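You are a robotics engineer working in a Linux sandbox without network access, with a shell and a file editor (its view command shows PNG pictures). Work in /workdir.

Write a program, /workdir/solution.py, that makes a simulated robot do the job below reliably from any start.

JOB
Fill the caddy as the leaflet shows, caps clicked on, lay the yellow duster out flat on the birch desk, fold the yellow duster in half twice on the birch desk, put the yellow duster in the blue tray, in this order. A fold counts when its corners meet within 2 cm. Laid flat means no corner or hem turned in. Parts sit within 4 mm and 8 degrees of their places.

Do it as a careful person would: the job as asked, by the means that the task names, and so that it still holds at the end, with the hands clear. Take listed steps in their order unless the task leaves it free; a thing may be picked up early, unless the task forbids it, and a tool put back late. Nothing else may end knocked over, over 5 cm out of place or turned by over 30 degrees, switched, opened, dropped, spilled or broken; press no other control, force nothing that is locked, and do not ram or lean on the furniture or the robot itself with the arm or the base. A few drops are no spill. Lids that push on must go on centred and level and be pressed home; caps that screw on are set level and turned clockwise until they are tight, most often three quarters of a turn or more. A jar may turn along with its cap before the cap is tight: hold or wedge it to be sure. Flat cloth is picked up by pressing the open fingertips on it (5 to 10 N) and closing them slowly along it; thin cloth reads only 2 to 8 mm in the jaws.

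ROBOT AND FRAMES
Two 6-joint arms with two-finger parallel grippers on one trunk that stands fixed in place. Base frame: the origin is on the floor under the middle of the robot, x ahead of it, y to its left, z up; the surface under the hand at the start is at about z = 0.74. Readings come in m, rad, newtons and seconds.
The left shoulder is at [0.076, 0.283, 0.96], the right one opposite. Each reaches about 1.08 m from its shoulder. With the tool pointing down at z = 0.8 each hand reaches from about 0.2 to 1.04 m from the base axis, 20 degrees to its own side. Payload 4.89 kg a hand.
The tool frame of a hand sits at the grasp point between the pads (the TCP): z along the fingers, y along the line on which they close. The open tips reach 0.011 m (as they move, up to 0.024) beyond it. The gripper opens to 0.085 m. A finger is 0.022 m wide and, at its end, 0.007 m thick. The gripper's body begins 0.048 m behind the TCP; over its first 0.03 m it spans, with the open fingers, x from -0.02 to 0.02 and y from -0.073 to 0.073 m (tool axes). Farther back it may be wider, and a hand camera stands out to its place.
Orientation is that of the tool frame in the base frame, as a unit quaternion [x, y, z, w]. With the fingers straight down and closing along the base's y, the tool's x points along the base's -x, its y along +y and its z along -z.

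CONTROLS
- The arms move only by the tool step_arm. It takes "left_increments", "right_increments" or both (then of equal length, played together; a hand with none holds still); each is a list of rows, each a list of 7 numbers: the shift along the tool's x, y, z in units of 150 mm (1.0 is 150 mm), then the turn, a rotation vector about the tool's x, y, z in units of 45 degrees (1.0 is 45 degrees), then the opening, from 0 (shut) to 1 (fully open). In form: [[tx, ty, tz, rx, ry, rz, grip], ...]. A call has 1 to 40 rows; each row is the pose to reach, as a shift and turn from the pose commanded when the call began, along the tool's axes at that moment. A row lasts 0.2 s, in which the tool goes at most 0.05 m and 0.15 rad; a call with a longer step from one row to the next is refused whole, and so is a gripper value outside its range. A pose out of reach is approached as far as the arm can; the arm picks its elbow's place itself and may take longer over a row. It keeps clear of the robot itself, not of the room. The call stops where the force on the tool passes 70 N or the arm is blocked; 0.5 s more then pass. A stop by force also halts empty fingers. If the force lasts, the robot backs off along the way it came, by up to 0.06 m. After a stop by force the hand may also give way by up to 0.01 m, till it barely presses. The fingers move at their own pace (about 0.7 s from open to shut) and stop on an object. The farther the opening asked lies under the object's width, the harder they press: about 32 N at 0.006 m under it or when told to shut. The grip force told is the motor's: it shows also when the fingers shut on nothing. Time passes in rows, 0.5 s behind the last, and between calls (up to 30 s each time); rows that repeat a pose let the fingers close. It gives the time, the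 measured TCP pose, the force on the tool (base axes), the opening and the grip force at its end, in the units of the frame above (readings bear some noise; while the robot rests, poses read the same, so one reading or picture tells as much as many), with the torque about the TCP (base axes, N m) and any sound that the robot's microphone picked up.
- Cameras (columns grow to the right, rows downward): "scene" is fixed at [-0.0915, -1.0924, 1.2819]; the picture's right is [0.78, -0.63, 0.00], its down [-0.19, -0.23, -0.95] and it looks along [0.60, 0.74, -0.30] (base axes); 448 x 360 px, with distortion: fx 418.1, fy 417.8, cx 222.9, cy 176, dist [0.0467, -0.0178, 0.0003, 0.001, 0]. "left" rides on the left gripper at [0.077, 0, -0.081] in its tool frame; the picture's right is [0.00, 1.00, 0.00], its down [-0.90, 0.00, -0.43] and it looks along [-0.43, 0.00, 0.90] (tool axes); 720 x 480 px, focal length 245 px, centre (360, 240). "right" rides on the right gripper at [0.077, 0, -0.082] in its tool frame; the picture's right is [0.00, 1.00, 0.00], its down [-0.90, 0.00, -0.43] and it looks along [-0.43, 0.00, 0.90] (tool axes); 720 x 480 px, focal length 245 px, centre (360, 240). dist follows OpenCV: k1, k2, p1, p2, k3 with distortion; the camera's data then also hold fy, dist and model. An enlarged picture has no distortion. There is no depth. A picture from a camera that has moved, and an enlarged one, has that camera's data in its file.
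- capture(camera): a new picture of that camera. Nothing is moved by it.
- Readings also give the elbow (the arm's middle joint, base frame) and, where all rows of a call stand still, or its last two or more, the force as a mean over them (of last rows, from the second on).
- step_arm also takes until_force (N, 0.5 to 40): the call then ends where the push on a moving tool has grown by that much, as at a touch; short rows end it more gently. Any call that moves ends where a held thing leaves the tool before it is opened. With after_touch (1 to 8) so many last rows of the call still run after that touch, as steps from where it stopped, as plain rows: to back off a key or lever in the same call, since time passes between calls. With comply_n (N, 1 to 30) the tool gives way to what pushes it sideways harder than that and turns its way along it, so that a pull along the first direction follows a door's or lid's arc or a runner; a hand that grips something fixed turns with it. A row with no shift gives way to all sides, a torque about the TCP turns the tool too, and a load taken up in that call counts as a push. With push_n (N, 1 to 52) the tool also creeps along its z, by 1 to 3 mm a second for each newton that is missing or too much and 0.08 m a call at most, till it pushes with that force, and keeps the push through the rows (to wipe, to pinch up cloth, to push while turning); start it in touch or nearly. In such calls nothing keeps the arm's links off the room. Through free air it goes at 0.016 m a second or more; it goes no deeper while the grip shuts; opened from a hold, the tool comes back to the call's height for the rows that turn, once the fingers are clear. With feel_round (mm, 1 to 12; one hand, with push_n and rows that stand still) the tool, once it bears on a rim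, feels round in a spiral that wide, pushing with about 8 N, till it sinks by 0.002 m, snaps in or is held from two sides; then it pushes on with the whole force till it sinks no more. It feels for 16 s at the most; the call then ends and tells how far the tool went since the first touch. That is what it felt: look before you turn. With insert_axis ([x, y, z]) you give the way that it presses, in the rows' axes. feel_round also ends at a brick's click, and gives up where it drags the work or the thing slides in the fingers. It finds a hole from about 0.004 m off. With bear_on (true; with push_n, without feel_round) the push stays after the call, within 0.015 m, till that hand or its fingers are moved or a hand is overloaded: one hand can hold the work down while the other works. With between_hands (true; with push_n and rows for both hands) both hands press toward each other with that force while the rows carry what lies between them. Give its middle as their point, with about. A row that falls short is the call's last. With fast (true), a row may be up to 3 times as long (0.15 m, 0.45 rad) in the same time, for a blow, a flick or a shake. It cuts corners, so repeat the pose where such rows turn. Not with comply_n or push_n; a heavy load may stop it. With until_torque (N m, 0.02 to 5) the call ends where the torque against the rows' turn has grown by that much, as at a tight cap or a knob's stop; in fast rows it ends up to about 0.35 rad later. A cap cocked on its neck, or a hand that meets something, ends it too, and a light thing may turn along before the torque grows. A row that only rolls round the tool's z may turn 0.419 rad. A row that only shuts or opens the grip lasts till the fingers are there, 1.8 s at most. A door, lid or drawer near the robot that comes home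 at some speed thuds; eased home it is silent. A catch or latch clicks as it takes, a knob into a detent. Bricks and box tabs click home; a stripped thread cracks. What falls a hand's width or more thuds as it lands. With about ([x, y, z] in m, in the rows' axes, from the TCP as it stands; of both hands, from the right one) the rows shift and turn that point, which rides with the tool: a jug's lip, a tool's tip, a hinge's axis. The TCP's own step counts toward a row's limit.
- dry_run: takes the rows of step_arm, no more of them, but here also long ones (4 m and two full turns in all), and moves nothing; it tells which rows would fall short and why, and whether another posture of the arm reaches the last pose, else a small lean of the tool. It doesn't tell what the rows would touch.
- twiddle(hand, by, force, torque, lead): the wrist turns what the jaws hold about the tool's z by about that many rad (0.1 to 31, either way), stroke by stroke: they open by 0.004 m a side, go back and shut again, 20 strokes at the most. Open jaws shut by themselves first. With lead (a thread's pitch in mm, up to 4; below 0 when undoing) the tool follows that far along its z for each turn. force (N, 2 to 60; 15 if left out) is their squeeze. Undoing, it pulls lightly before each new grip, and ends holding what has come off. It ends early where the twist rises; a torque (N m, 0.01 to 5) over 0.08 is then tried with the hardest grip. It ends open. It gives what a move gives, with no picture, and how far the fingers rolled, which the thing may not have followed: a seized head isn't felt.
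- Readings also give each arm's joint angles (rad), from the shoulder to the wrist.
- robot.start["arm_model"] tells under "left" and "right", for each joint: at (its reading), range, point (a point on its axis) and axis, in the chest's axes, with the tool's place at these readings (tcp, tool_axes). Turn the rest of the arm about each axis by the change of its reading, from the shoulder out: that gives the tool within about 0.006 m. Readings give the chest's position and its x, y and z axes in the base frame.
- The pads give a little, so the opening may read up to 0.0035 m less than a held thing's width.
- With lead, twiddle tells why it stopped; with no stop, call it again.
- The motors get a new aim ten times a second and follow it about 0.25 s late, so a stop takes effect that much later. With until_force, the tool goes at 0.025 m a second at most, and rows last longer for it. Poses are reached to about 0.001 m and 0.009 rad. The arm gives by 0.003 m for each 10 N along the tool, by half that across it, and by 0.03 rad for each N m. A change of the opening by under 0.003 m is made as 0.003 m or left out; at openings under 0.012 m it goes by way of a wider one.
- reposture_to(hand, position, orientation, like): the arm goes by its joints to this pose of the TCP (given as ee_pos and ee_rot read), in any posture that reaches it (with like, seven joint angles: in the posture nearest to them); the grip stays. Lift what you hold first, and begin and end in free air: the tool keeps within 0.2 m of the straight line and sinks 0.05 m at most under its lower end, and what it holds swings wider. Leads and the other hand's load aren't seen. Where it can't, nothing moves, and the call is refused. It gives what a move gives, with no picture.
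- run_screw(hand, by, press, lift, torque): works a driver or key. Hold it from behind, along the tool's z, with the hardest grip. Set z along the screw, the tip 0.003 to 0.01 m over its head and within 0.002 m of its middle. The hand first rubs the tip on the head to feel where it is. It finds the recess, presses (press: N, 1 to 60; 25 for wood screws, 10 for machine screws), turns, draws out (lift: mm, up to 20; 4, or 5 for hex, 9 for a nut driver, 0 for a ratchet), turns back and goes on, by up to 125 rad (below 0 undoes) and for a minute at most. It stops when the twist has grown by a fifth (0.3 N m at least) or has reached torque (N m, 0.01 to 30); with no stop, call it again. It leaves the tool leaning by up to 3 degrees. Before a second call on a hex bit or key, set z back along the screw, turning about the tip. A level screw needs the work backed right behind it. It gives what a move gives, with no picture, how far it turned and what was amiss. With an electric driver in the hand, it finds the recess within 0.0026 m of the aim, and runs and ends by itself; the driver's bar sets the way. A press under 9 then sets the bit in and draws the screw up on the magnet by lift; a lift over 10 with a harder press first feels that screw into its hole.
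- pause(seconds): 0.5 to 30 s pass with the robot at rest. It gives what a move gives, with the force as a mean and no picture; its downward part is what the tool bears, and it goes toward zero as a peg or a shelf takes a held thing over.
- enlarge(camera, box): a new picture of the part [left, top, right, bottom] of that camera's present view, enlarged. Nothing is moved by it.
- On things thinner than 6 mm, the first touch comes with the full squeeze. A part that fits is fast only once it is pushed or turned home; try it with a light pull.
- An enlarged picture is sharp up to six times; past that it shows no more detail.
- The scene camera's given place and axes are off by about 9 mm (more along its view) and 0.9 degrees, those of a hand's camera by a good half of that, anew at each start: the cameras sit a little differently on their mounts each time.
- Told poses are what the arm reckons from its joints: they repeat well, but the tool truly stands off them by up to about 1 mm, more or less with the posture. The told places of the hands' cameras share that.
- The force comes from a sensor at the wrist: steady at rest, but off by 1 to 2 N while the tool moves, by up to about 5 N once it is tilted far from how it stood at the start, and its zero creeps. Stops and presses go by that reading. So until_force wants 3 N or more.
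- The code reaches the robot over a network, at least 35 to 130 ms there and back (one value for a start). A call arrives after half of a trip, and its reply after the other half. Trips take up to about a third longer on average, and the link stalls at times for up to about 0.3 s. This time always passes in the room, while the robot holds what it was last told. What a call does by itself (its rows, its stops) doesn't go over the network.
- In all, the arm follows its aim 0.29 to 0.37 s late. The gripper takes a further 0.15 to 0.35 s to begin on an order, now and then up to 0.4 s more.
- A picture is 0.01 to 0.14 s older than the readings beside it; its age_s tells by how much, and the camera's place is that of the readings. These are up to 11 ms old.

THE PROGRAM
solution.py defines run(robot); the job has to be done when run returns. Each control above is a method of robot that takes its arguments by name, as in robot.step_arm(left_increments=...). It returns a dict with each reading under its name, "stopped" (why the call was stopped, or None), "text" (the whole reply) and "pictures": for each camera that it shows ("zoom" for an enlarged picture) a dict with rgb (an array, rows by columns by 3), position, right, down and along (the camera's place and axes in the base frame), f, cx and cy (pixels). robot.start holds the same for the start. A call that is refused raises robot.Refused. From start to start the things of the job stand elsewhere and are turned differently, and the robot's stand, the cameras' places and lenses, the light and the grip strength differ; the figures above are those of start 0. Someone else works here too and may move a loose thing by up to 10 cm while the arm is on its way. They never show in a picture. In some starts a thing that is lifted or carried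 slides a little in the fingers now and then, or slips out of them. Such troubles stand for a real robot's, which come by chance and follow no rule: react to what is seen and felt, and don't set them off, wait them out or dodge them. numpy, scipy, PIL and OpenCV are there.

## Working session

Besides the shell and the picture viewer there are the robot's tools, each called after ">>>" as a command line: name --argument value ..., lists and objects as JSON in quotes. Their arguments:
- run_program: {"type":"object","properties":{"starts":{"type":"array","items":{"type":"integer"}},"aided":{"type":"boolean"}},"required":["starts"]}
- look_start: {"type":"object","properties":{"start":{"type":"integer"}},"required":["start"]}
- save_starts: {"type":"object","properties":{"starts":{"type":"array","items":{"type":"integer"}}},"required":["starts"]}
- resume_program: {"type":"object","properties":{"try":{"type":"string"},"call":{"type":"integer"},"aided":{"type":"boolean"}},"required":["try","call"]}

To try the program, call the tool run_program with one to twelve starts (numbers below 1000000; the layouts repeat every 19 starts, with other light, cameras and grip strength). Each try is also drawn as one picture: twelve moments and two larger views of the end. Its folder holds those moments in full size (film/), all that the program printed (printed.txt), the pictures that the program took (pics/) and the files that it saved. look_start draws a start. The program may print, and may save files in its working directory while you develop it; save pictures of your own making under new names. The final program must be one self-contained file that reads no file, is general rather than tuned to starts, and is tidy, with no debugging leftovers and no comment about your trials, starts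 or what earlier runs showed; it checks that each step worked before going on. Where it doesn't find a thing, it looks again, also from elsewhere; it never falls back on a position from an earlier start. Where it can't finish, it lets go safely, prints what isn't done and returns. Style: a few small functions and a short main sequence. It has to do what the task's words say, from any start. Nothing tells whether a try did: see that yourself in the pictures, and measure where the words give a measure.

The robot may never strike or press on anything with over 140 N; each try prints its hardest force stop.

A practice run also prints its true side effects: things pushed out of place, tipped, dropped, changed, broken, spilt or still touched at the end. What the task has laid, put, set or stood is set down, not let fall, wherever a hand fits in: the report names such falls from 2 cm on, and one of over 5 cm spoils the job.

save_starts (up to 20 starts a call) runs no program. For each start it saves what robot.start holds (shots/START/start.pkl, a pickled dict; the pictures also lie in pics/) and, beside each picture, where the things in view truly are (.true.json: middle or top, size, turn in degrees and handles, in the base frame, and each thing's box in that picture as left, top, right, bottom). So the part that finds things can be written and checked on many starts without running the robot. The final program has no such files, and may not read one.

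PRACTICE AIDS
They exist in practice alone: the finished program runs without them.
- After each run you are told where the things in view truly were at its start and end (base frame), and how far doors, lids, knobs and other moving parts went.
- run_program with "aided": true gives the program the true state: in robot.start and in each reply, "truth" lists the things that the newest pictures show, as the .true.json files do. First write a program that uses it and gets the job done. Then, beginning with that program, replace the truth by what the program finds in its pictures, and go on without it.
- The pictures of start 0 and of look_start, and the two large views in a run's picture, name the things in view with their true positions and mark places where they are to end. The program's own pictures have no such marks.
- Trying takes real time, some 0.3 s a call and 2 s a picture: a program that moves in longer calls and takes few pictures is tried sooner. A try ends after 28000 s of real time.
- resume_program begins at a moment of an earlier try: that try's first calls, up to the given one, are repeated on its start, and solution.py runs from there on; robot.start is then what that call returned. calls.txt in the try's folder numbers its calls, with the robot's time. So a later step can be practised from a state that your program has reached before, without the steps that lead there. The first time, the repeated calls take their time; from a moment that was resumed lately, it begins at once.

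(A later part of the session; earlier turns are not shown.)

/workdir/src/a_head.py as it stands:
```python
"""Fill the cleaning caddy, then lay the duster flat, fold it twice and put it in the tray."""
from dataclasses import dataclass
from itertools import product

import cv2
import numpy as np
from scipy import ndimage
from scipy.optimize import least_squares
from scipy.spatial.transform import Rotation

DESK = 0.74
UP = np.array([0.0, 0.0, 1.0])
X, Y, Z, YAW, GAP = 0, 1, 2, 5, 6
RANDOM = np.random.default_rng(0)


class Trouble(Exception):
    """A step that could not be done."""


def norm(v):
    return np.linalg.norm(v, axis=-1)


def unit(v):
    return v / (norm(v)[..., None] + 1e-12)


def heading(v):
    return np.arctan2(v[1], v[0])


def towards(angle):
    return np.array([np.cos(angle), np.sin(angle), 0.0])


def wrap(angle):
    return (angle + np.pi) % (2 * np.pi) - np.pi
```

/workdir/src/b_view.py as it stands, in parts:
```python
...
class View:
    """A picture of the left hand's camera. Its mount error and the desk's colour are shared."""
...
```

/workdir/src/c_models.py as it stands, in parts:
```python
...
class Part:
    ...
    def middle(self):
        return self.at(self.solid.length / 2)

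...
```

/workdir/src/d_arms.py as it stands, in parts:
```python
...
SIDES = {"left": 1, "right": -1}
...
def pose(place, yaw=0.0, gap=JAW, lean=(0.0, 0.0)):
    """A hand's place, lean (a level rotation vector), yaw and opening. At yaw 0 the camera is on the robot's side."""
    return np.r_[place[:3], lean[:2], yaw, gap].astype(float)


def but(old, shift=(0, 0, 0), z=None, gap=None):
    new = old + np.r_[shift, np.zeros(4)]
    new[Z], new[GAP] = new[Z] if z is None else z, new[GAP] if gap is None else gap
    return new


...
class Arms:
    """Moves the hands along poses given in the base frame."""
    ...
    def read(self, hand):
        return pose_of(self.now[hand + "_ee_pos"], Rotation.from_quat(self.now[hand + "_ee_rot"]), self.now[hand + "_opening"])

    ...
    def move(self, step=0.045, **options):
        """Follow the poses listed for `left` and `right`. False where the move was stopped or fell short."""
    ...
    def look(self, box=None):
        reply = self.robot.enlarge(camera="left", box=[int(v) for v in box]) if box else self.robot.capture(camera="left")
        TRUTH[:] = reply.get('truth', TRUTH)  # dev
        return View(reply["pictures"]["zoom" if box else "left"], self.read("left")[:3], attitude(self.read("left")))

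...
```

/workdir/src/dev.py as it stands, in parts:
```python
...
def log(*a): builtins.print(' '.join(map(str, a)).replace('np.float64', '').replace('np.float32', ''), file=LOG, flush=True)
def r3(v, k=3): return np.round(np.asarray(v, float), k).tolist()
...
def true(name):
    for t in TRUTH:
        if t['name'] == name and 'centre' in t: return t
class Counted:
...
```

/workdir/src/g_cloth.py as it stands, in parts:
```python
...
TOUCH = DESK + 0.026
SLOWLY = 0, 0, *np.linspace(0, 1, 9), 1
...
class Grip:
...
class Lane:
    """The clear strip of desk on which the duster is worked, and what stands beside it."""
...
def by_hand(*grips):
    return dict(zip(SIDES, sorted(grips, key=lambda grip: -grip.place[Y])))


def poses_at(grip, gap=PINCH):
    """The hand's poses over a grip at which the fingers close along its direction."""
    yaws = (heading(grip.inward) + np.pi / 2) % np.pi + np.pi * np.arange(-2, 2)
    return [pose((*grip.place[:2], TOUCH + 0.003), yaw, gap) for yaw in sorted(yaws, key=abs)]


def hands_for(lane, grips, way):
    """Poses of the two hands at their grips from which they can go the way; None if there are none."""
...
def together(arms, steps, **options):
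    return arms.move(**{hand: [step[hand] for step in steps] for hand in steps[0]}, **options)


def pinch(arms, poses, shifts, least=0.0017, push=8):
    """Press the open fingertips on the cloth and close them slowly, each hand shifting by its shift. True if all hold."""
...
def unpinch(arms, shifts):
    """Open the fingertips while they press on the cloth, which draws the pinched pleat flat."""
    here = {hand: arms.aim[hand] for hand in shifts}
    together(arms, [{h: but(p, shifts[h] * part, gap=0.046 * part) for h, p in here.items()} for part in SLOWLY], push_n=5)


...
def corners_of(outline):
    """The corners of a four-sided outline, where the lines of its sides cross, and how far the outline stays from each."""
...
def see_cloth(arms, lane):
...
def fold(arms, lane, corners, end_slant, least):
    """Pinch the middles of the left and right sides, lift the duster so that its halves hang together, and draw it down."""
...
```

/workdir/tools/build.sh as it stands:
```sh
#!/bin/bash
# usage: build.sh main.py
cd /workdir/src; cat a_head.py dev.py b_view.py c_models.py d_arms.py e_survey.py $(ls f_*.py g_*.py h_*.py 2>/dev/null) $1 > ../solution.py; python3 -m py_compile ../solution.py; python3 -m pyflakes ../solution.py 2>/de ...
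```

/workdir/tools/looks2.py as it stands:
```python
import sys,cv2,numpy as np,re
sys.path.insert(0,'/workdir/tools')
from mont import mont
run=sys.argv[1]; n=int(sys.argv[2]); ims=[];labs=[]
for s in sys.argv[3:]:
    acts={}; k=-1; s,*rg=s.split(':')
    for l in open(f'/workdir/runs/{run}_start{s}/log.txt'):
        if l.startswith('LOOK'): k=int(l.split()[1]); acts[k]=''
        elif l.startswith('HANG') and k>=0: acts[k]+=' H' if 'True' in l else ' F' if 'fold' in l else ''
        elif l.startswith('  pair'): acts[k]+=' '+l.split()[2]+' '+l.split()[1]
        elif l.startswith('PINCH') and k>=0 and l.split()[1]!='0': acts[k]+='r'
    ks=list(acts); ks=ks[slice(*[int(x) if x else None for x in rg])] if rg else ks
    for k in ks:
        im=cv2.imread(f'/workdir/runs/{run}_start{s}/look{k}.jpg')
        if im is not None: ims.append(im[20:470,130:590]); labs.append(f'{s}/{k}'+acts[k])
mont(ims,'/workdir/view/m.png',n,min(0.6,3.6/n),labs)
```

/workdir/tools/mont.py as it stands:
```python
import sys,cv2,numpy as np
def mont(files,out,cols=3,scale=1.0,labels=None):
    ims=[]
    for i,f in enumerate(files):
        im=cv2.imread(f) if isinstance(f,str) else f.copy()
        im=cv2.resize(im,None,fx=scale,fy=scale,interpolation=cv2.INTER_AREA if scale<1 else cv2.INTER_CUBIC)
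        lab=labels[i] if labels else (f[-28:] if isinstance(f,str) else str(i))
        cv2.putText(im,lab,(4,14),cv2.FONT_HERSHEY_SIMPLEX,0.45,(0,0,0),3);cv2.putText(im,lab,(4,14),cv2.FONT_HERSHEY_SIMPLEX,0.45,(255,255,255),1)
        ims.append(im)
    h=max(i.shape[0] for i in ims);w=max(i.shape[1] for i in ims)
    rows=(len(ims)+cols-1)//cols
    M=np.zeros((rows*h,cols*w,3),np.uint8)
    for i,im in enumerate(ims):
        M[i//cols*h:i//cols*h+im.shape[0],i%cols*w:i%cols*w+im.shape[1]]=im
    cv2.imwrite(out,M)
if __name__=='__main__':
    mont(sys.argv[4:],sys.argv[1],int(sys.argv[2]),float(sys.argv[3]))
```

View /workdir/view/m.png

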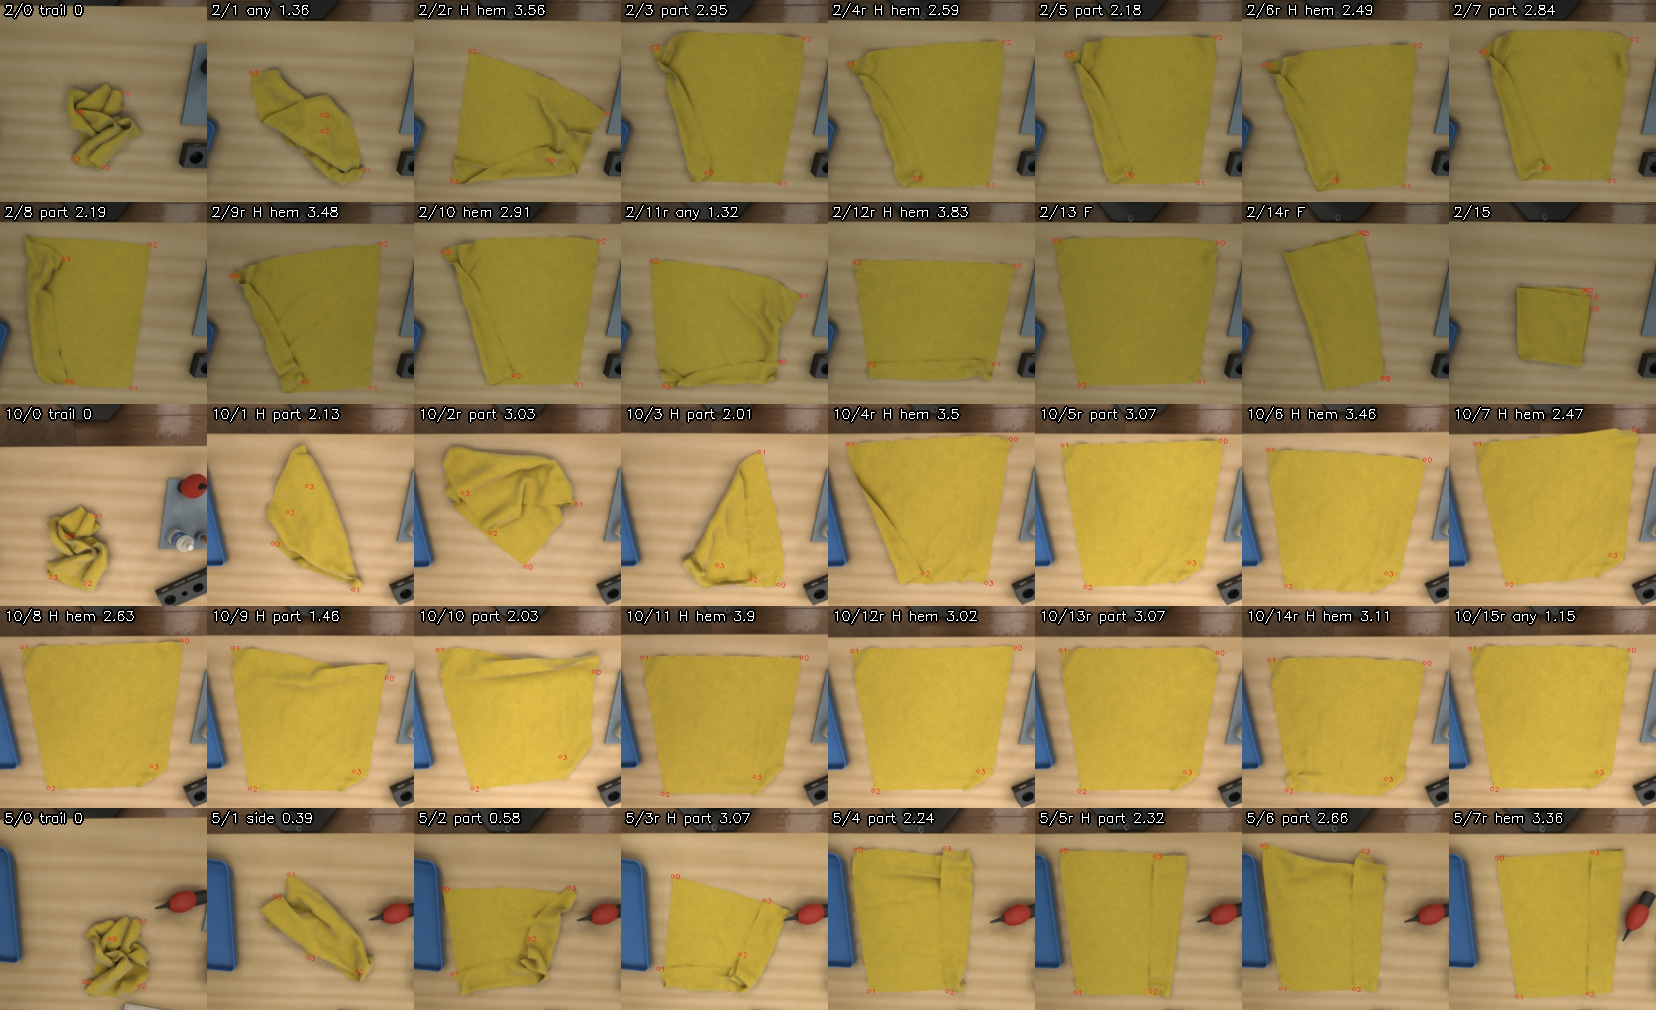

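```bash
cd /workdir
cat > src/x4.py <<'E'
def corners(arms):
    arms.look(); return np.array(true('yellow duster')['own_corners'])
def trial(arms, lane, c, off, push, gap, rows, inset=0.013, tilt=0.0):
    middles, sides = (c + np.roll(c, 1, 0)) / 2, c - np.roll(c, 1, 0)
    k = int(abs(sides[1, X]) > abs(sides[0, X])); crease = unit(middles[k + 2] - middles[k]); ax = unit(sides[k]) * np.sign(sides[k, X])
    grips = by_hand(*(Grip(middles[j] + sense * inset * crease + off * ax, unit(sides[j])) for j, sense in ((k, 1), (k + 2, -1))))
    poses = {h: but(p, gap=gap) + np.r_[0, 0, 0.003 * (tilt != 0), (-SIDES[h] * tilt * ax)[:2], 0, 0] for h, p in hands_for(lane, grips, lambda p: []).items()}
    together(arms, [{h: but(p, z=0.8) for h, p in poses.items()}, poses]); c0 = corners(arms)
    together(arms, [{h: but(p, gap=gap * (1 - part)) for h, p in poses.items()} for part in (0, 0, *np.linspace(0, 1, rows), 1)], push_n=push)
    z = [arms.read(h)[Z] for h in SIDES]
    together(arms, [{hand: but(arms.aim[hand], 0.006 * UP) for hand in poses}]); c1 = corners(arms); rd = [arms.now[h + '_opening'] for h in SIDES]
    here = dict(arms.aim)
    together(arms, [{h: but(p, -0.006 * UP, gap=(gap + 0.004) * part) for h, p in here.items()} for part in SLOWLY], push_n=push)
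    together(arms, [{h: but(arms.aim[h], z=0.8) for h in SIDES}]); c2 = corners(arms)
    order = np.lexsort((c0[:, Z], c0[:, X] > c0[:, X].mean()))
    log('TRIAL', off, 'push', push, 'gap', gap, 'rows', rows, 'tilt', tilt, 'inset', inset, 'read', rd, 'z', r3(z, 4), 'moved', np.round((c1 - c0)[order] @ ax * 1e3).tolist(), 'left', np.round((c2 - c0)[order] @ ax * 1e3).tolist(), order)
def run(robot):
    View.mount = np.array([0.0050327,-0.00147472,-0.0027848,-0.00075358,-0.00411312,-0.00238079]); View.birch = np.array([175,155.4,122.4])
    arms = Arms(Counted(robot)); lane = Lane([]); lane.middle[1] = 0.13
    try:
        o = see_cloth(arms, lane); fold(arms, lane, corners_of(o)[0], -1.35, 0.0017)
        o = see_cloth(arms, lane); c = corners_of(o)[0]
        for a in ((0, 8, 0.04, 9), (0.06, 16, 0.04, 9), (-0.06, 25, 0.04, 9), (0.11, 8, 0.065, 12), (-0.11, 16, 0.065, 12), (0.03, 4, 0.04, 9), (-0.03, 8, 0.04, 1), (0.085, 10, 0.04, 9, 0.013, 0.3), (-0.085, 10, 0.04, 9, 0.013, -0.3), (0, 16, 0.04, 9)):
            trial(arms, lane, c, *a)
        see_cloth(arms, lane)
    except Exception:
        import traceback; log(traceback.format_exc())
E
tools/build.sh x4.py
```

```text
(no output)
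```

>>> resume_program --try "009_start0" --call 51 --aided true

```text
start 0: the program ran to its end; ended at 344 s after 97 calls; force stops 0; side effects: none; picture: runs/021_start0/film.png
truly, at the start (base frame, m): cleaning caddy middle [0.747, 0.487, 0.757], turned -83.0 degrees; mister bottle middle [0.485, 0.463, 0.799], turned -169.0 degrees; swab tube middle [0.562, 0.533, 0.786], turned -172.0 degrees; dusting brush middle [0.597, 0.462, 0.802], turned -90.0 degrees; air blower middle [0.691, 0.528, 0.784], turned 111.0 degrees; mister cap middle [0.477, 0.529, 0.76], turned -55.0 degrees; tube cap middle [0.458, 0.399, 0.755], turned -103.0 degrees; yellow duster middle [0.721, 0.159, 0.758], its own corners [[0.677, 0.141, 0.741], [0.635, 0.211, 0.764], [0.811, 0.152, 0.744], [0.834, 0.077, 0.742]], 21% lying open; blue tray top [0.586, -0.22, 0.744], turned -91.0 degrees; blue tray middle [0.586, -0.22, 0.754], turned -91.0 degrees; bottle board middle [0.549, 0.462, 0.754], turned -90.0 degrees
truly, at the end (base frame, m): cleaning caddy middle [0.747, 0.487, 0.757], turned -83.0 degrees; mister bottle middle [0.485, 0.463, 0.799], turned -169.0 degrees; swab tube middle [0.562, 0.533, 0.786], turned -172.0 degrees; dusting brush middle [0.597, 0.462, 0.802], turned -90.0 degrees; air blower middle [0.691, 0.528, 0.784], turned 111.0 degrees; mister cap middle [0.477, 0.529, 0.76], turned -55.0 degrees; tube cap middle [0.458, 0.399, 0.755], turned -103.0 degrees; yellow duster middle [0.622, 0.14, 0.745], its own corners [[0.469, 0.207, 0.741], [0.449, 0.156, 0.744], [0.749, 0.257, 0.741], [0.729, 0.257, 0.754]], 45% lying open; birch desk top [0.799, 0.137, 0.74], turned 90.0 degrees; blue tray top [0.586, -0.22, 0.744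], turned -91.0 degrees; blue tray middle [0.586, -0.22, 0.754], turned -91.0 degrees
```

```bash
cd /workdir; grep -E -A8 "^Trace" runs/021_start0/log.txt; grep -E "^TRIAL" runs/021_start0/log.txt | sed 's/\.0,/,/g'
```

```text
TRIAL 0 push 8 gap 0.04 rows 9 tilt 0.0 inset 0.013 read [0.0043, 0.0043] z [0.767, 0.7662] moved [16, 17, -15, -16.0] left [5, 4, -3, -4.0] [1 0 2 3]
TRIAL 0.06 push 16 gap 0.04 rows 9 tilt 0.0 inset 0.013 read [0.0067, 0.0029] z [0.767, 0.7661] moved [7, 7, -10, -11.0] left [7, 7, 3, 3.0] [0 1 2 3]
TRIAL -0.06 push 25 gap 0.04 rows 9 tilt 0.0 inset 0.013 read [0.0043, 0.0029] z [0.7666, 0.7656] moved [24, 17, 0, -1.0] left [15, 4, -1, -1.0] [0 1 2 3]
TRIAL 0.11 push 8 gap 0.065 rows 12 tilt 0.0 inset 0.013 read [0.004, 0.0048] z [0.7673, 0.7665] moved [5, 5, -25, -31.0] left [5, 5, -6, -3.0] [0 1 2 3]
TRIAL -0.11 push 16 gap 0.065 rows 12 tilt 0.0 inset 0.013 read [0.0056, 0.0024] z [0.7664, 0.7657] moved [-1, 26, 0, 0.0] left [-0, 1, 0, 0.0] [0 1 2 3]
TRIAL 0.03 push 4 gap 0.04 rows 9 tilt 0.0 inset 0.013 read [0.004, 0.0019] z [0.767, 0.7669] moved [-3, -1, 3, -7.0] left [-3, -1, 9, -1.0] [0 1 2 3]
TRIAL -0.03 push 8 gap 0.04 rows 1 tilt 0.0 inset 0.013 read [0.0048, 0.0032] z [0.7671, 0.7661] moved [10, 13, -3, -4.0] left [-0, 0, -3, -4.0] [0 1 2 3]
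TRIAL 0.085 push 10 gap 0.04 rows 9 tilt 0.3 inset 0.013 read [0.004, 0.004] z [0.7687, 0.7678] moved [1, 0, -18, -25.0] left [0, 0, -1, -4.0] [0 1 2 3]
TRIAL -0.085 push 10 gap 0.04 rows 9 tilt -0.3 inset 0.013 read [0, 0.0] z [0.7958, 0.7958] moved [0, 0, 0, 0.0] left [-5, -3, 0, 0.0] [0 1 2 3]
TRIAL 0 push 16 gap 0.04 rows 9 tilt 0.0 inset 0.013 read [0.0036, 0.0036] z [0.7677, 0.7659] moved [22, 15, -12, -12.0] left [17, 11, -11, -11.0] [0 1 2 3]
```

```bash
cd /workdir; python - <<'E'
import ast,numpy as np,glob,re,cv2,sys
sys.path.insert(0,'tools'); from mont import mont
for s in (1,2,3,4,6,7,9,14,15,18):
    o=[]
    for l in open(f'runs/020_start{s}/log.txt'):
        if l.startswith('GAPS') and l.split()[1] in('stage1','bad','stage2','tray'):
            C=np.array(ast.literal_eval(l[l.index('[['):])); tag=l.split()[1]
            if np.ptp(C[:,0])>0.2:
                d=np.array([np.cos(-1.35),np.sin(-1.35)]); e=np.array([-d[1],d[0]])
                r=[]
                for sel in (C[:,0]<C[:,0].mean(),C[:,0]>C[:,0].mean()):
                    P=C[sel]; P=P[np.argsort(P[:,2])]; v=(P[1]-P[0])*1e3; r.append((round(v[:2]@d),round(v[:2]@e),round(v[2])))
                o.append(f'F1 top-bottom(drawn,along,z) {r}')
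            else: o.append(f'{tag} {np.round((C-[*C[:,:2].mean(0),0.74])*1e3).astype(int).tolist()}')
    print(s,' | '.join(o).replace(', ',','))
ims=[];labs=[]
for s,k,box in ((6,9,0),(6,10,1),(14,7,0),(14,8,1),(4,10,0),(3,6,0),(9,5,0),(15,8,0)):
    im=cv2.imread(f'runs/020_start{s}/look{k}.jpg'); ims.append(im[130:370,240:500] if not box else im[100:340,200:460]); labs.append(f'{s}/{k}')
mont(ims,'view/m.png',4,1.6,labs)
E
```

```text
1 F1 top-bottom(drawn,along,z) [(-2,9,2),(-9,5,6)]
2 F1 top-bottom(drawn,along,z) [(-5,2,1),(-2,-2,1)] | bad [[27,11,7],[-13,-13,1],[-14,-5,2],[1,6,2]]
3 F1 top-bottom(drawn,along,z) [(-7,12,8),(22,4,1)] | bad [[-5,0,5],[6,-15,2],[7,13,12],[-7,2,6]]
4 F1 top-bottom(drawn,along,z) [(-8,-2,6),(-7,-5,3)] | bad [[-6,-3,3],[-3,-6,5],[-5,-1,14],[16,11,1]]
6 F1 top-bottom(drawn,along,z) [(7,-2,0),(-9,2,2)] | stage2 [[-3,1,3],[-4,-6,2],[2,1,1],[6,5,1]] | tray [[6,14,5],[-8,-10,9],[-1,-4,5],[5,-1,5]]
7 F1 top-bottom(drawn,along,z) [(22,-4,5),(-5,-7,4)] | bad [[27,17,1],[-7,-3,1],[-16,-8,1],[-3,-6,8]]
9 F1 top-bottom(drawn,along,z) [(-8,8,4),(-7,7,1)] | bad [[36,3,1],[-14,-11,1],[-21,-3,2],[-2,12,4]]
14 F1 top-bottom(drawn,along,z) [(-4,3,3),(-7,3,1)] | stage2 [[-8,-3,8],[0,-5,4],[8,4,1],[-1,4,12]] | tray [[-6,-8,9],[5,9,7],[7,6,5],[-6,-7,14]]
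15 F1 top-bottom(drawn,along,z) [(-10,-11,4),(12,8,1)] | bad [[-11,-7,1],[-14,-16,8],[0,11,7],[24,11,9]]
18 F1 top-bottom(drawn,along,z) [(-12,10,2),(-5,4,2)]
```

View /workdir/view/m.png

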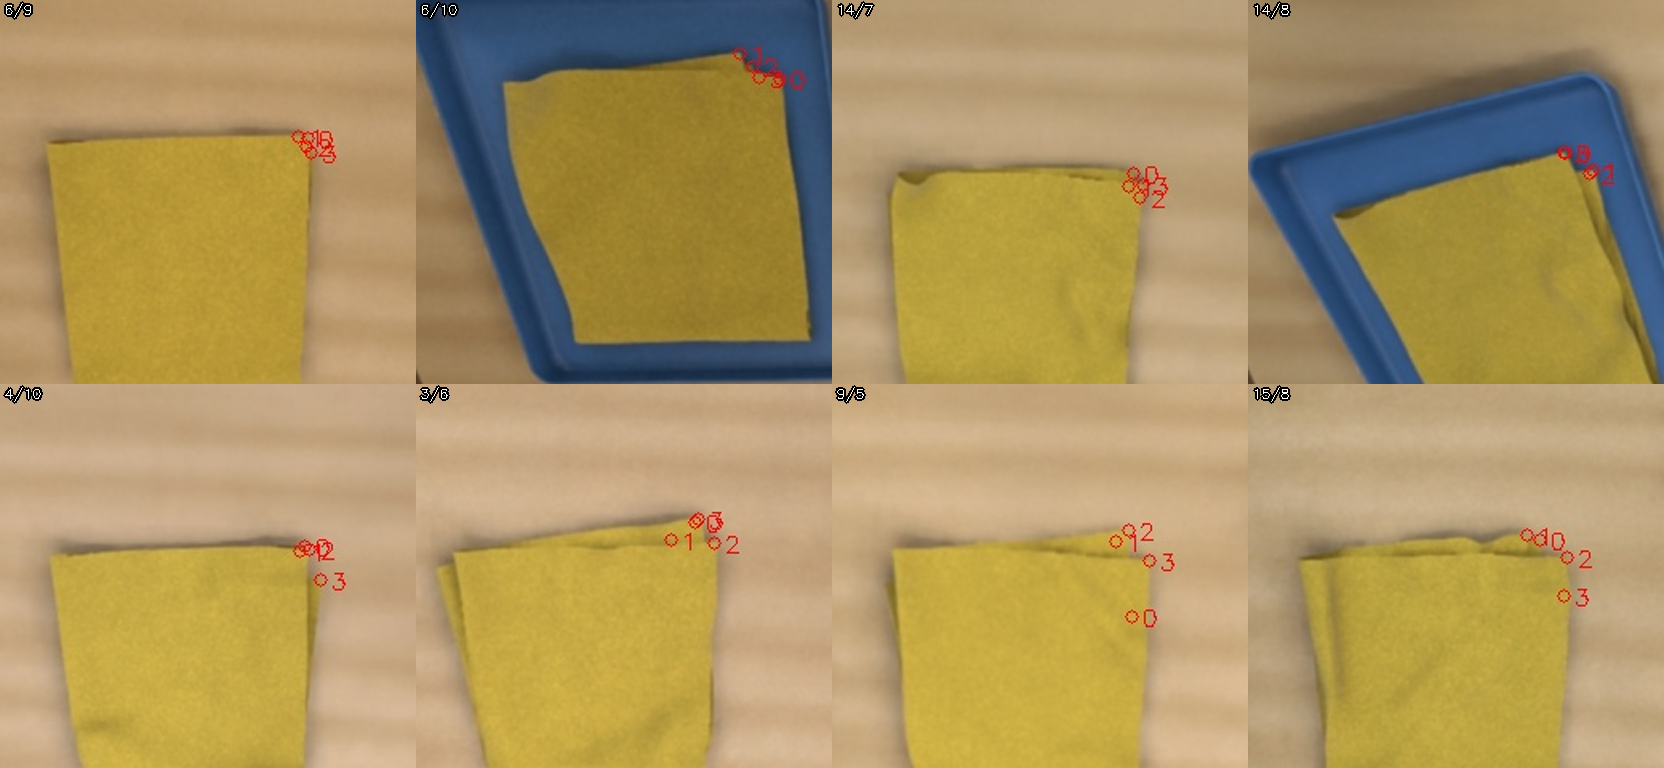

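```bash
cd /workdir
cat > src/x4.py <<'E'
def corners(arms, tag):
    v = arms.look([200, 180, 520, 400]); SEEN[0] += 1; cv2.imwrite(f'c{SEEN[0]:02d}_{tag}.jpg', np.clip(v.rgb[:, :, ::-1], 0, 255).astype(np.uint8))
    C = np.array(true('yellow duster')['own_corners']); log('STACK', tag, arms.now['left_opening'], r3(C.mean(0)), np.round((C - [*C[:, :2].mean(0), DESK]) * 1e3).astype(int).tolist(), round(1e3 * norm(C[:, None] - C).max())); return C
def run(robot):
    View.mount = np.array([0.0050327,-0.00147472,-0.0027848,-0.00075358,-0.00411312,-0.00238079]); View.birch = np.array([175,155.4,122.4])
    arms = Arms(Counted(robot)); lane = Lane([]); lane.middle[1] = 0.13
    try:
        for what, push in (('drag', 8), ('drag', 20), ('pinch', 8), ('pinch', 10)):
            o = see_cloth(arms, lane); c = corners_of(o)[0]; C = corners(arms, 'top')
            tip = min(c, key=lambda p: norm(p - C.mean(0))); inward = unit(c.mean(0) - tip)
            if what == 'drag':
                p = poses_at(Grip(tip + 0.03 * inward, inward), 0.0)[0] + np.r_[0, 0, 0.004, 0, 0, 0, 0]
                arms.move(left=[but(p, z=0.85), p]); corners(arms, 'over')
                arms.move(left=[but(p, -inward * 0.04 * part) for part in SLOWLY], push_n=push)
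                arms.move(left=[but(arms.aim['left'], 0.02 * UP)]); corners(arms, 'dragged')
            else:
                p = poses_at(Grip(tip + 0.04 * inward, inward))[0] + np.r_[0, 0, 0.003, 0, 0, 0, 0]
                pinch(arms, {'left': p}, {'left': inward}, 0.0011, push); corners(arms, 'pinched')
                h = arms.aim['left']; end = pose((0.55, 0.18, TOUCH + 0.006), h[YAW], 0.0); d = -inward
                arms.move(left=[but(h, z=0.86), but(end, -0.22 * d, z=1.0), but(end, -0.22 * d, z=1.0)], step=0.03); corners(arms, 'hang')
                arms.move(left=[but(end, -0.22 * d, z=0.97), but(end, -0.05 * d, z=0.81), but(end, 0.012 * d, z=TOUCH + 0.024)], step=0.03)
                arms.move(left=[end], step=0.004, until_force=8); corners(arms, 'down')
                unpinch(arms, {'left': 0.035 * d}); arms.move(left=[but(arms.aim['left'], 0.03 * UP)]); corners(arms, 'free')
        see_cloth(arms, lane)
    except Exception:
        import traceback; log(traceback.format_exc())
E
tools/build.sh x4.py; cat > tools/seq.sh <<'E'
#!/bin/bash
# seq.sh rundir cols scale : montage of look*/c* pictures in order
cd /workdir; python tools/mont.py view/m.png $2 $3 $(ls runs/$1/*.jpg | grep -vE "${4:-XXXX}" | awk -F/ '{f=$3; n=f; sub(/_.*/,"",n); gsub(/[^0-9]/,"",n); print n+0, $0}' | sort -n | cut -d' ' -f2) 2>/dev/null
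E
chmod +x tools/seq.sh
```

```text
(no output)
```

>>> resume_program --try "012_start0" --call 76 --aided true

```text
start 0: the program ran to its end; ended at 263 s after 52 calls; force stops 0; side effects: none; picture: runs/022_start0/film.png
truly, at the start (base frame, m): cleaning caddy middle [0.747, 0.487, 0.757], turned -83.0 degrees; mister bottle middle [0.485, 0.463, 0.799], turned -169.0 degrees; swab tube middle [0.562, 0.533, 0.786], turned -172.0 degrees; dusting brush middle [0.597, 0.462, 0.802], turned -90.0 degrees; air blower middle [0.691, 0.528, 0.784], turned 111.0 degrees; mister cap middle [0.477, 0.529, 0.76], turned -55.0 degrees; tube cap middle [0.458, 0.399, 0.755], turned -103.0 degrees; yellow duster middle [0.721, 0.159, 0.758], its own corners [[0.677, 0.141, 0.741], [0.635, 0.211, 0.764], [0.811, 0.152, 0.744], [0.834, 0.077, 0.742]], 21% lying open; blue tray top [0.586, -0.22, 0.744], turned -91.0 degrees; blue tray middle [0.586, -0.22, 0.754], turned -91.0 degrees; bottle board middle [0.549, 0.462, 0.754], turned -90.0 degrees
truly, at the end (base frame, m): cleaning caddy middle [0.747, 0.487, 0.757], turned -83.0 degrees; mister bottle middle [0.485, 0.463, 0.799], turned -169.0 degrees; swab tube middle [0.562, 0.533, 0.786], turned -172.0 degrees; dusting brush middle [0.597, 0.462, 0.802], turned -90.0 degrees; air blower middle [0.691, 0.528, 0.784], turned 111.0 degrees; mister cap middle [0.477, 0.529, 0.76], turned -55.0 degrees; tube cap middle [0.458, 0.399, 0.755], turned -103.0 degrees; yellow duster middle [0.587, 0.07, 0.75], its own corners [[0.527, 0.242, 0.744], [0.627, 0.138, 0.741], [0.682, 0.125, 0.747], [0.694, 0.122, 0.741]], 30% lying open; birch desk top [0.799, 0.137, 0.74], turned 90.0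 degrees; blue tray top [0.586, -0.22, 0.744], turned -91.0 degrees; blue tray middle [0.586, -0.22, 0.754], turned -91.0 degrees
```

```bash
cd /workdir; grep -E -A8 "^Trace" runs/022_start0/log.txt; grep -E "^(STACK|PINCH)" runs/022_start0/log.txt | sed 's/, /,/g'; tools/seq.sh 022_start0 6 0.42 "top|over"
```

```text
STACK top 0.0852 [0.598,0.242,0.745] [[-1,7,8],[-3,-5,7],[-2,-6,5],[6,4,1]] 14
STACK over 0.0 [0.598,0.243,0.744] [[-1,7,6],[-3,-5,4],[-2,-7,3],[6,4,1]] 14
STACK dragged 0.0 [0.577,0.274,0.744] [[-1,7,6],[-4,-5,6],[-2,-6,4],[6,4,1]] 14
STACK top 0.0852 [0.577,0.274,0.744] [[-1,7,6],[-4,-5,6],[-2,-6,5],[6,4,1]] 14
STACK over 0.0 [0.577,0.274,0.744] [[-1,7,6],[-4,-5,5],[-2,-6,3],[6,4,1]] 14
STACK dragged 0.0 [0.555,0.306,0.744] [[-1,7,5],[-3,-5,6],[-2,-6,5],[6,5,1]] 14
STACK top 0.0852 [0.555,0.306,0.744] [[-1,7,5],[-3,-5,6],[-2,-6,5],[6,5,1]] 14
PINCH 0 [('l',0.0016,31.5)]
STACK pinched 0.0016 [0.572,0.287,0.743] [[4,-2,5],[-3,-2,4],[-5,-4,3],[5,8,1]] 16
STACK hang 0.0016 [0.652,0.126,0.798] [[17,-116,216],[-50,26,7],[10,44,7],[24,45,1]] 269
STACK down 0.0016 [0.62,0.178,0.742] [[-93,19,1],[-13,-11,1],[45,-4,6],[60,-4,1]] 154
STACK free 0.0464 [0.622,0.185,0.742] [[-88,36,1],[-13,-17,1],[44,-10,6],[58,-10,1]] 153
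STACK top 0.0852 [0.622,0.185,0.742] [[-88,36,1],[-13,-17,1],[44,-10,6],[58,-10,1]] 153
PINCH 0 [('l',0.0024,5.4)]
STACK pinched 0.0024 [0.627,0.176,0.742] [[-75,10,2],[-18,-9,1],[40,-1,6],[53,-1,1]] 128
STACK hang 0.0024 [0.658,0.094,0.801] [[-13,-92,228],[-37,34,10],[19,30,6],[32,28,1]] 261
STACK down 0.0024 [0.637,0.146,0.744] [[-93,54,8],[-10,-8,1],[45,-21,7],[57,-24,1]] 169
STACK free 0.0464 [0.632,0.157,0.743] [[-105,85,4],[-5,-19,1],[50,-32,7],[62,-35,1]] 206
```

View /workdir/view/m.png

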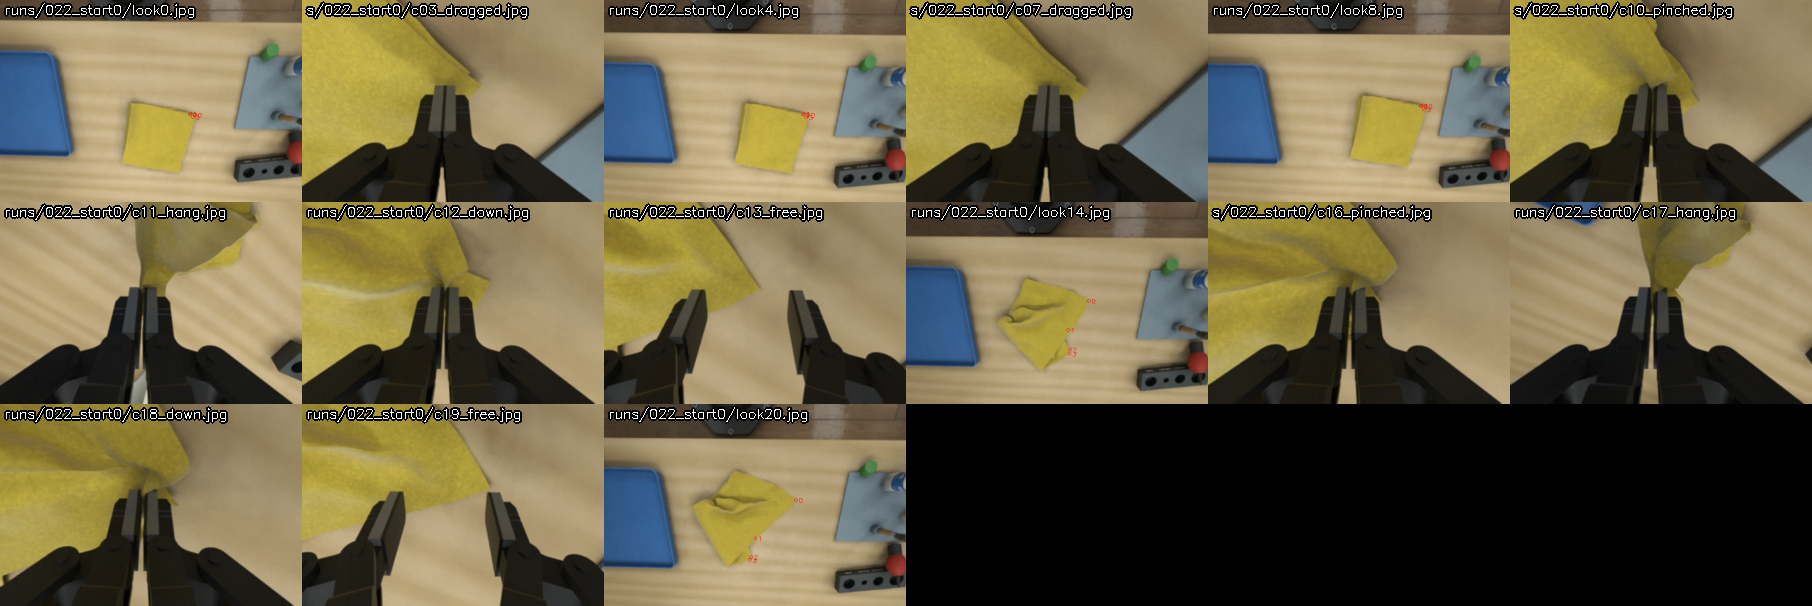

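```bash
cd /workdir; ls; wc -l src/*; cat tools/build.sh; cat src/a_head.py src/dev.py
```

```text
__pycache__
old
pics
runs
shots
solution.py
src
start0
tools
view
   40 src/a_head.py
   83 src/b_view.py
  311 src/c_models.py
  119 src/d_arms.py
   48 src/dev.py
   58 src/e_survey.py
  286 src/f_caddy.py
  397 src/g_cloth.py
   11 src/x1.py
   12 src/x2.py
   10 src/x3.py
   26 src/x4.py
   13 src/x5.py
 1414 total
#!/bin/bash
# usage: build.sh main.py
cd /workdir/src; cat a_head.py dev.py b_view.py c_models.py d_arms.py e_survey.py $(ls f_*.py g_*.py h_*.py 2>/dev/null) $1 > ../solution.py; python3 -m py_compile ../solution.py; python3 -m pyflakes ../solution.py 2>/dev/null
"""Fill the cleaning caddy, then lay the duster flat, fold it twice and put it in the tray."""
from dataclasses import dataclass
from itertools import product

import cv2
import numpy as np
from scipy import ndimage
from scipy.optimize import least_squares
from scipy.spatial.transform import Rotation

DESK = 0.74
UP = np.array([0.0, 0.0, 1.0])
X, Y, Z, YAW, GAP = 0, 1, 2, 5, 6
RANDOM = np.random.default_rng(0)


class Trouble(Exception):
    """A step that could not be done."""


def norm(v):
    return np.linalg.norm(v, axis=-1)


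def unit(v):
    return v / (norm(v)[..., None] + 1e-12)


def heading(v):
    return np.arctan2(v[1], v[0])


def towards(angle):
    return np.array([np.cos(angle), np.sin(angle), 0.0])


def wrap(angle):
    return (angle + np.pi) % (2 * np.pi) - np.pi


import time, pickle, builtins
LOG = open('log.txt', 'w'); TRUTH = []; T0 = time.time(); CALLS = [0]; SEEN = [-1]
def log(*a): builtins.print(' '.join(map(str, a)).replace('np.float64', '').replace('np.float32', ''), file=LOG, flush=True)
def r3(v, k=3): return np.round(np.asarray(v, float), k).tolist()
def note(arms, hand, n, q, m):
    r = arms.now; TRUTH[:] = r.get('truth', TRUTH)
    extra = [l[:100] for l in r['text'].split('\n') if not l.startswith(('t:', 'left_', 'right_', 'chest', 'left joints', 'right joints', 'stopped in'))]
    log(f"  #{CALLS[0]} t={r['t']} re={time.time()-T0:.0f} {hand[0]} n={n} aim={r3(q)} d={r3((m-q)[:3]*1000,1)} F={r[hand+'_contact_force']} op={r[hand+'_opening']} gf={r[hand+'_grasp_force']}", extra or '', ('STOP ' + r['stopped'][:70]) if r['stopped'] else '')
def true(name):
    for t in TRUTH:
        if t['name'] == name and 'centre' in t: return t
class Counted:
    def __init__(s, robot): s.r = robot; s.start = robot.start; s.Refused = robot.Refused; TRUTH[:] = robot.start.get('truth', [])
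    def __getattr__(s, k):
        def f(**kw):
            CALLS[0] += 1; return getattr(s.r, k)(**kw)
        return f
def snap(view, tag, marks=(), lines=()):
    im = np.clip(view.rgb[:, :, ::-1], 0, 255).astype(np.uint8).copy(); d = true('yellow duster')
    if d and 'own_corners' in d:
        for i, c in enumerate(d['own_corners']):
            u = view.project(np.array(c)).astype(int); cv2.circle(im, tuple(u), 4, (0, 0, 255), 1); cv2.putText(im, str(i), tuple(u + 6), 0, 0.5, (0, 0, 255), 1)
    for a, b in lines: cv2.line(im, tuple(view.project(a).astype(int)), tuple(view.project(b).astype(int)), (255, 0, 0), 2)
    for p in marks: cv2.circle(im, tuple(view.project(p).astype(int)), 0, (0, 255, 255), -1)
    cv2.imwrite(f'{tag}.jpg', im)


def gaps(tag):
    d = true('yellow duster')
    if d:
        c = np.array(d['own_corners']); log('GAPS', tag, [int(1000 * np.linalg.norm(c[i] - c[j])) for i, j in ((0, 1), (1, 2), (2, 3), (3, 0), (0, 2), (1, 3))], d['lies_open'], d['top_z'], d['own_corners'])


NAMES = {'mister bottle': 'mister bottle', 'swab tube': 'swab tube', 'brush': 'dusting brush', 'air blower': 'air blower', 'mister cap': 'mister cap', 'tube cap': 'tube cap'}
def compare(tag, thing):
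    if isinstance(thing, Caddy):
        t = true('cleaning caddy'); log('CMP', tag, 'caddy', r3(thing.middle), t and r3((thing.middle[:2] - t['centre'][:2]) * 1e3, 1), t and round(np.degrees(wrap(thing.yaw - np.radians(t['yaw']))), 1))
    else:
        t = true(NAMES[thing.solid.name]); log('CMP', tag, thing.solid.name, r3(thing.middle), t and r3(((thing.at(0.0405) if thing.solid is TUBE else thing.middle) - t['centre']) * 1e3, 1), 'tilt', round(np.degrees(thing.tilt)), t and t['tilt'])
def picture(view, tag, things, others=()):
    im = np.clip(view.rgb[:, :, ::-1], 0, 255).astype(np.uint8).copy()
    for t in things:
        s = sighted(t, view, [o for o in [*things, *others] if o is not t], 0.001)
        if s:
            for u in view.project(s[1]): cv2.circle(im, tuple(u.astype(int)), 1, (0, 255, 255), -1)
    SEEN[0] += 1; cv2.imwrite(f'p{SEEN[0]:02d}_{tag}.jpg', im)
def keep(views, solid, bench):
    SEEN[0] += 1; pickle.dump(dict(views=[(np.clip(v.rgb, 0, 255).astype(np.uint8), v.told_eye, v.told_axes, v.f, v.centre) for v in views], mount=View.mount, birch=View.birch, solid=solid.name, truth=list(TRUTH)), open(f'v{SEEN[0]:02d}.pkl', 'wb'))
```

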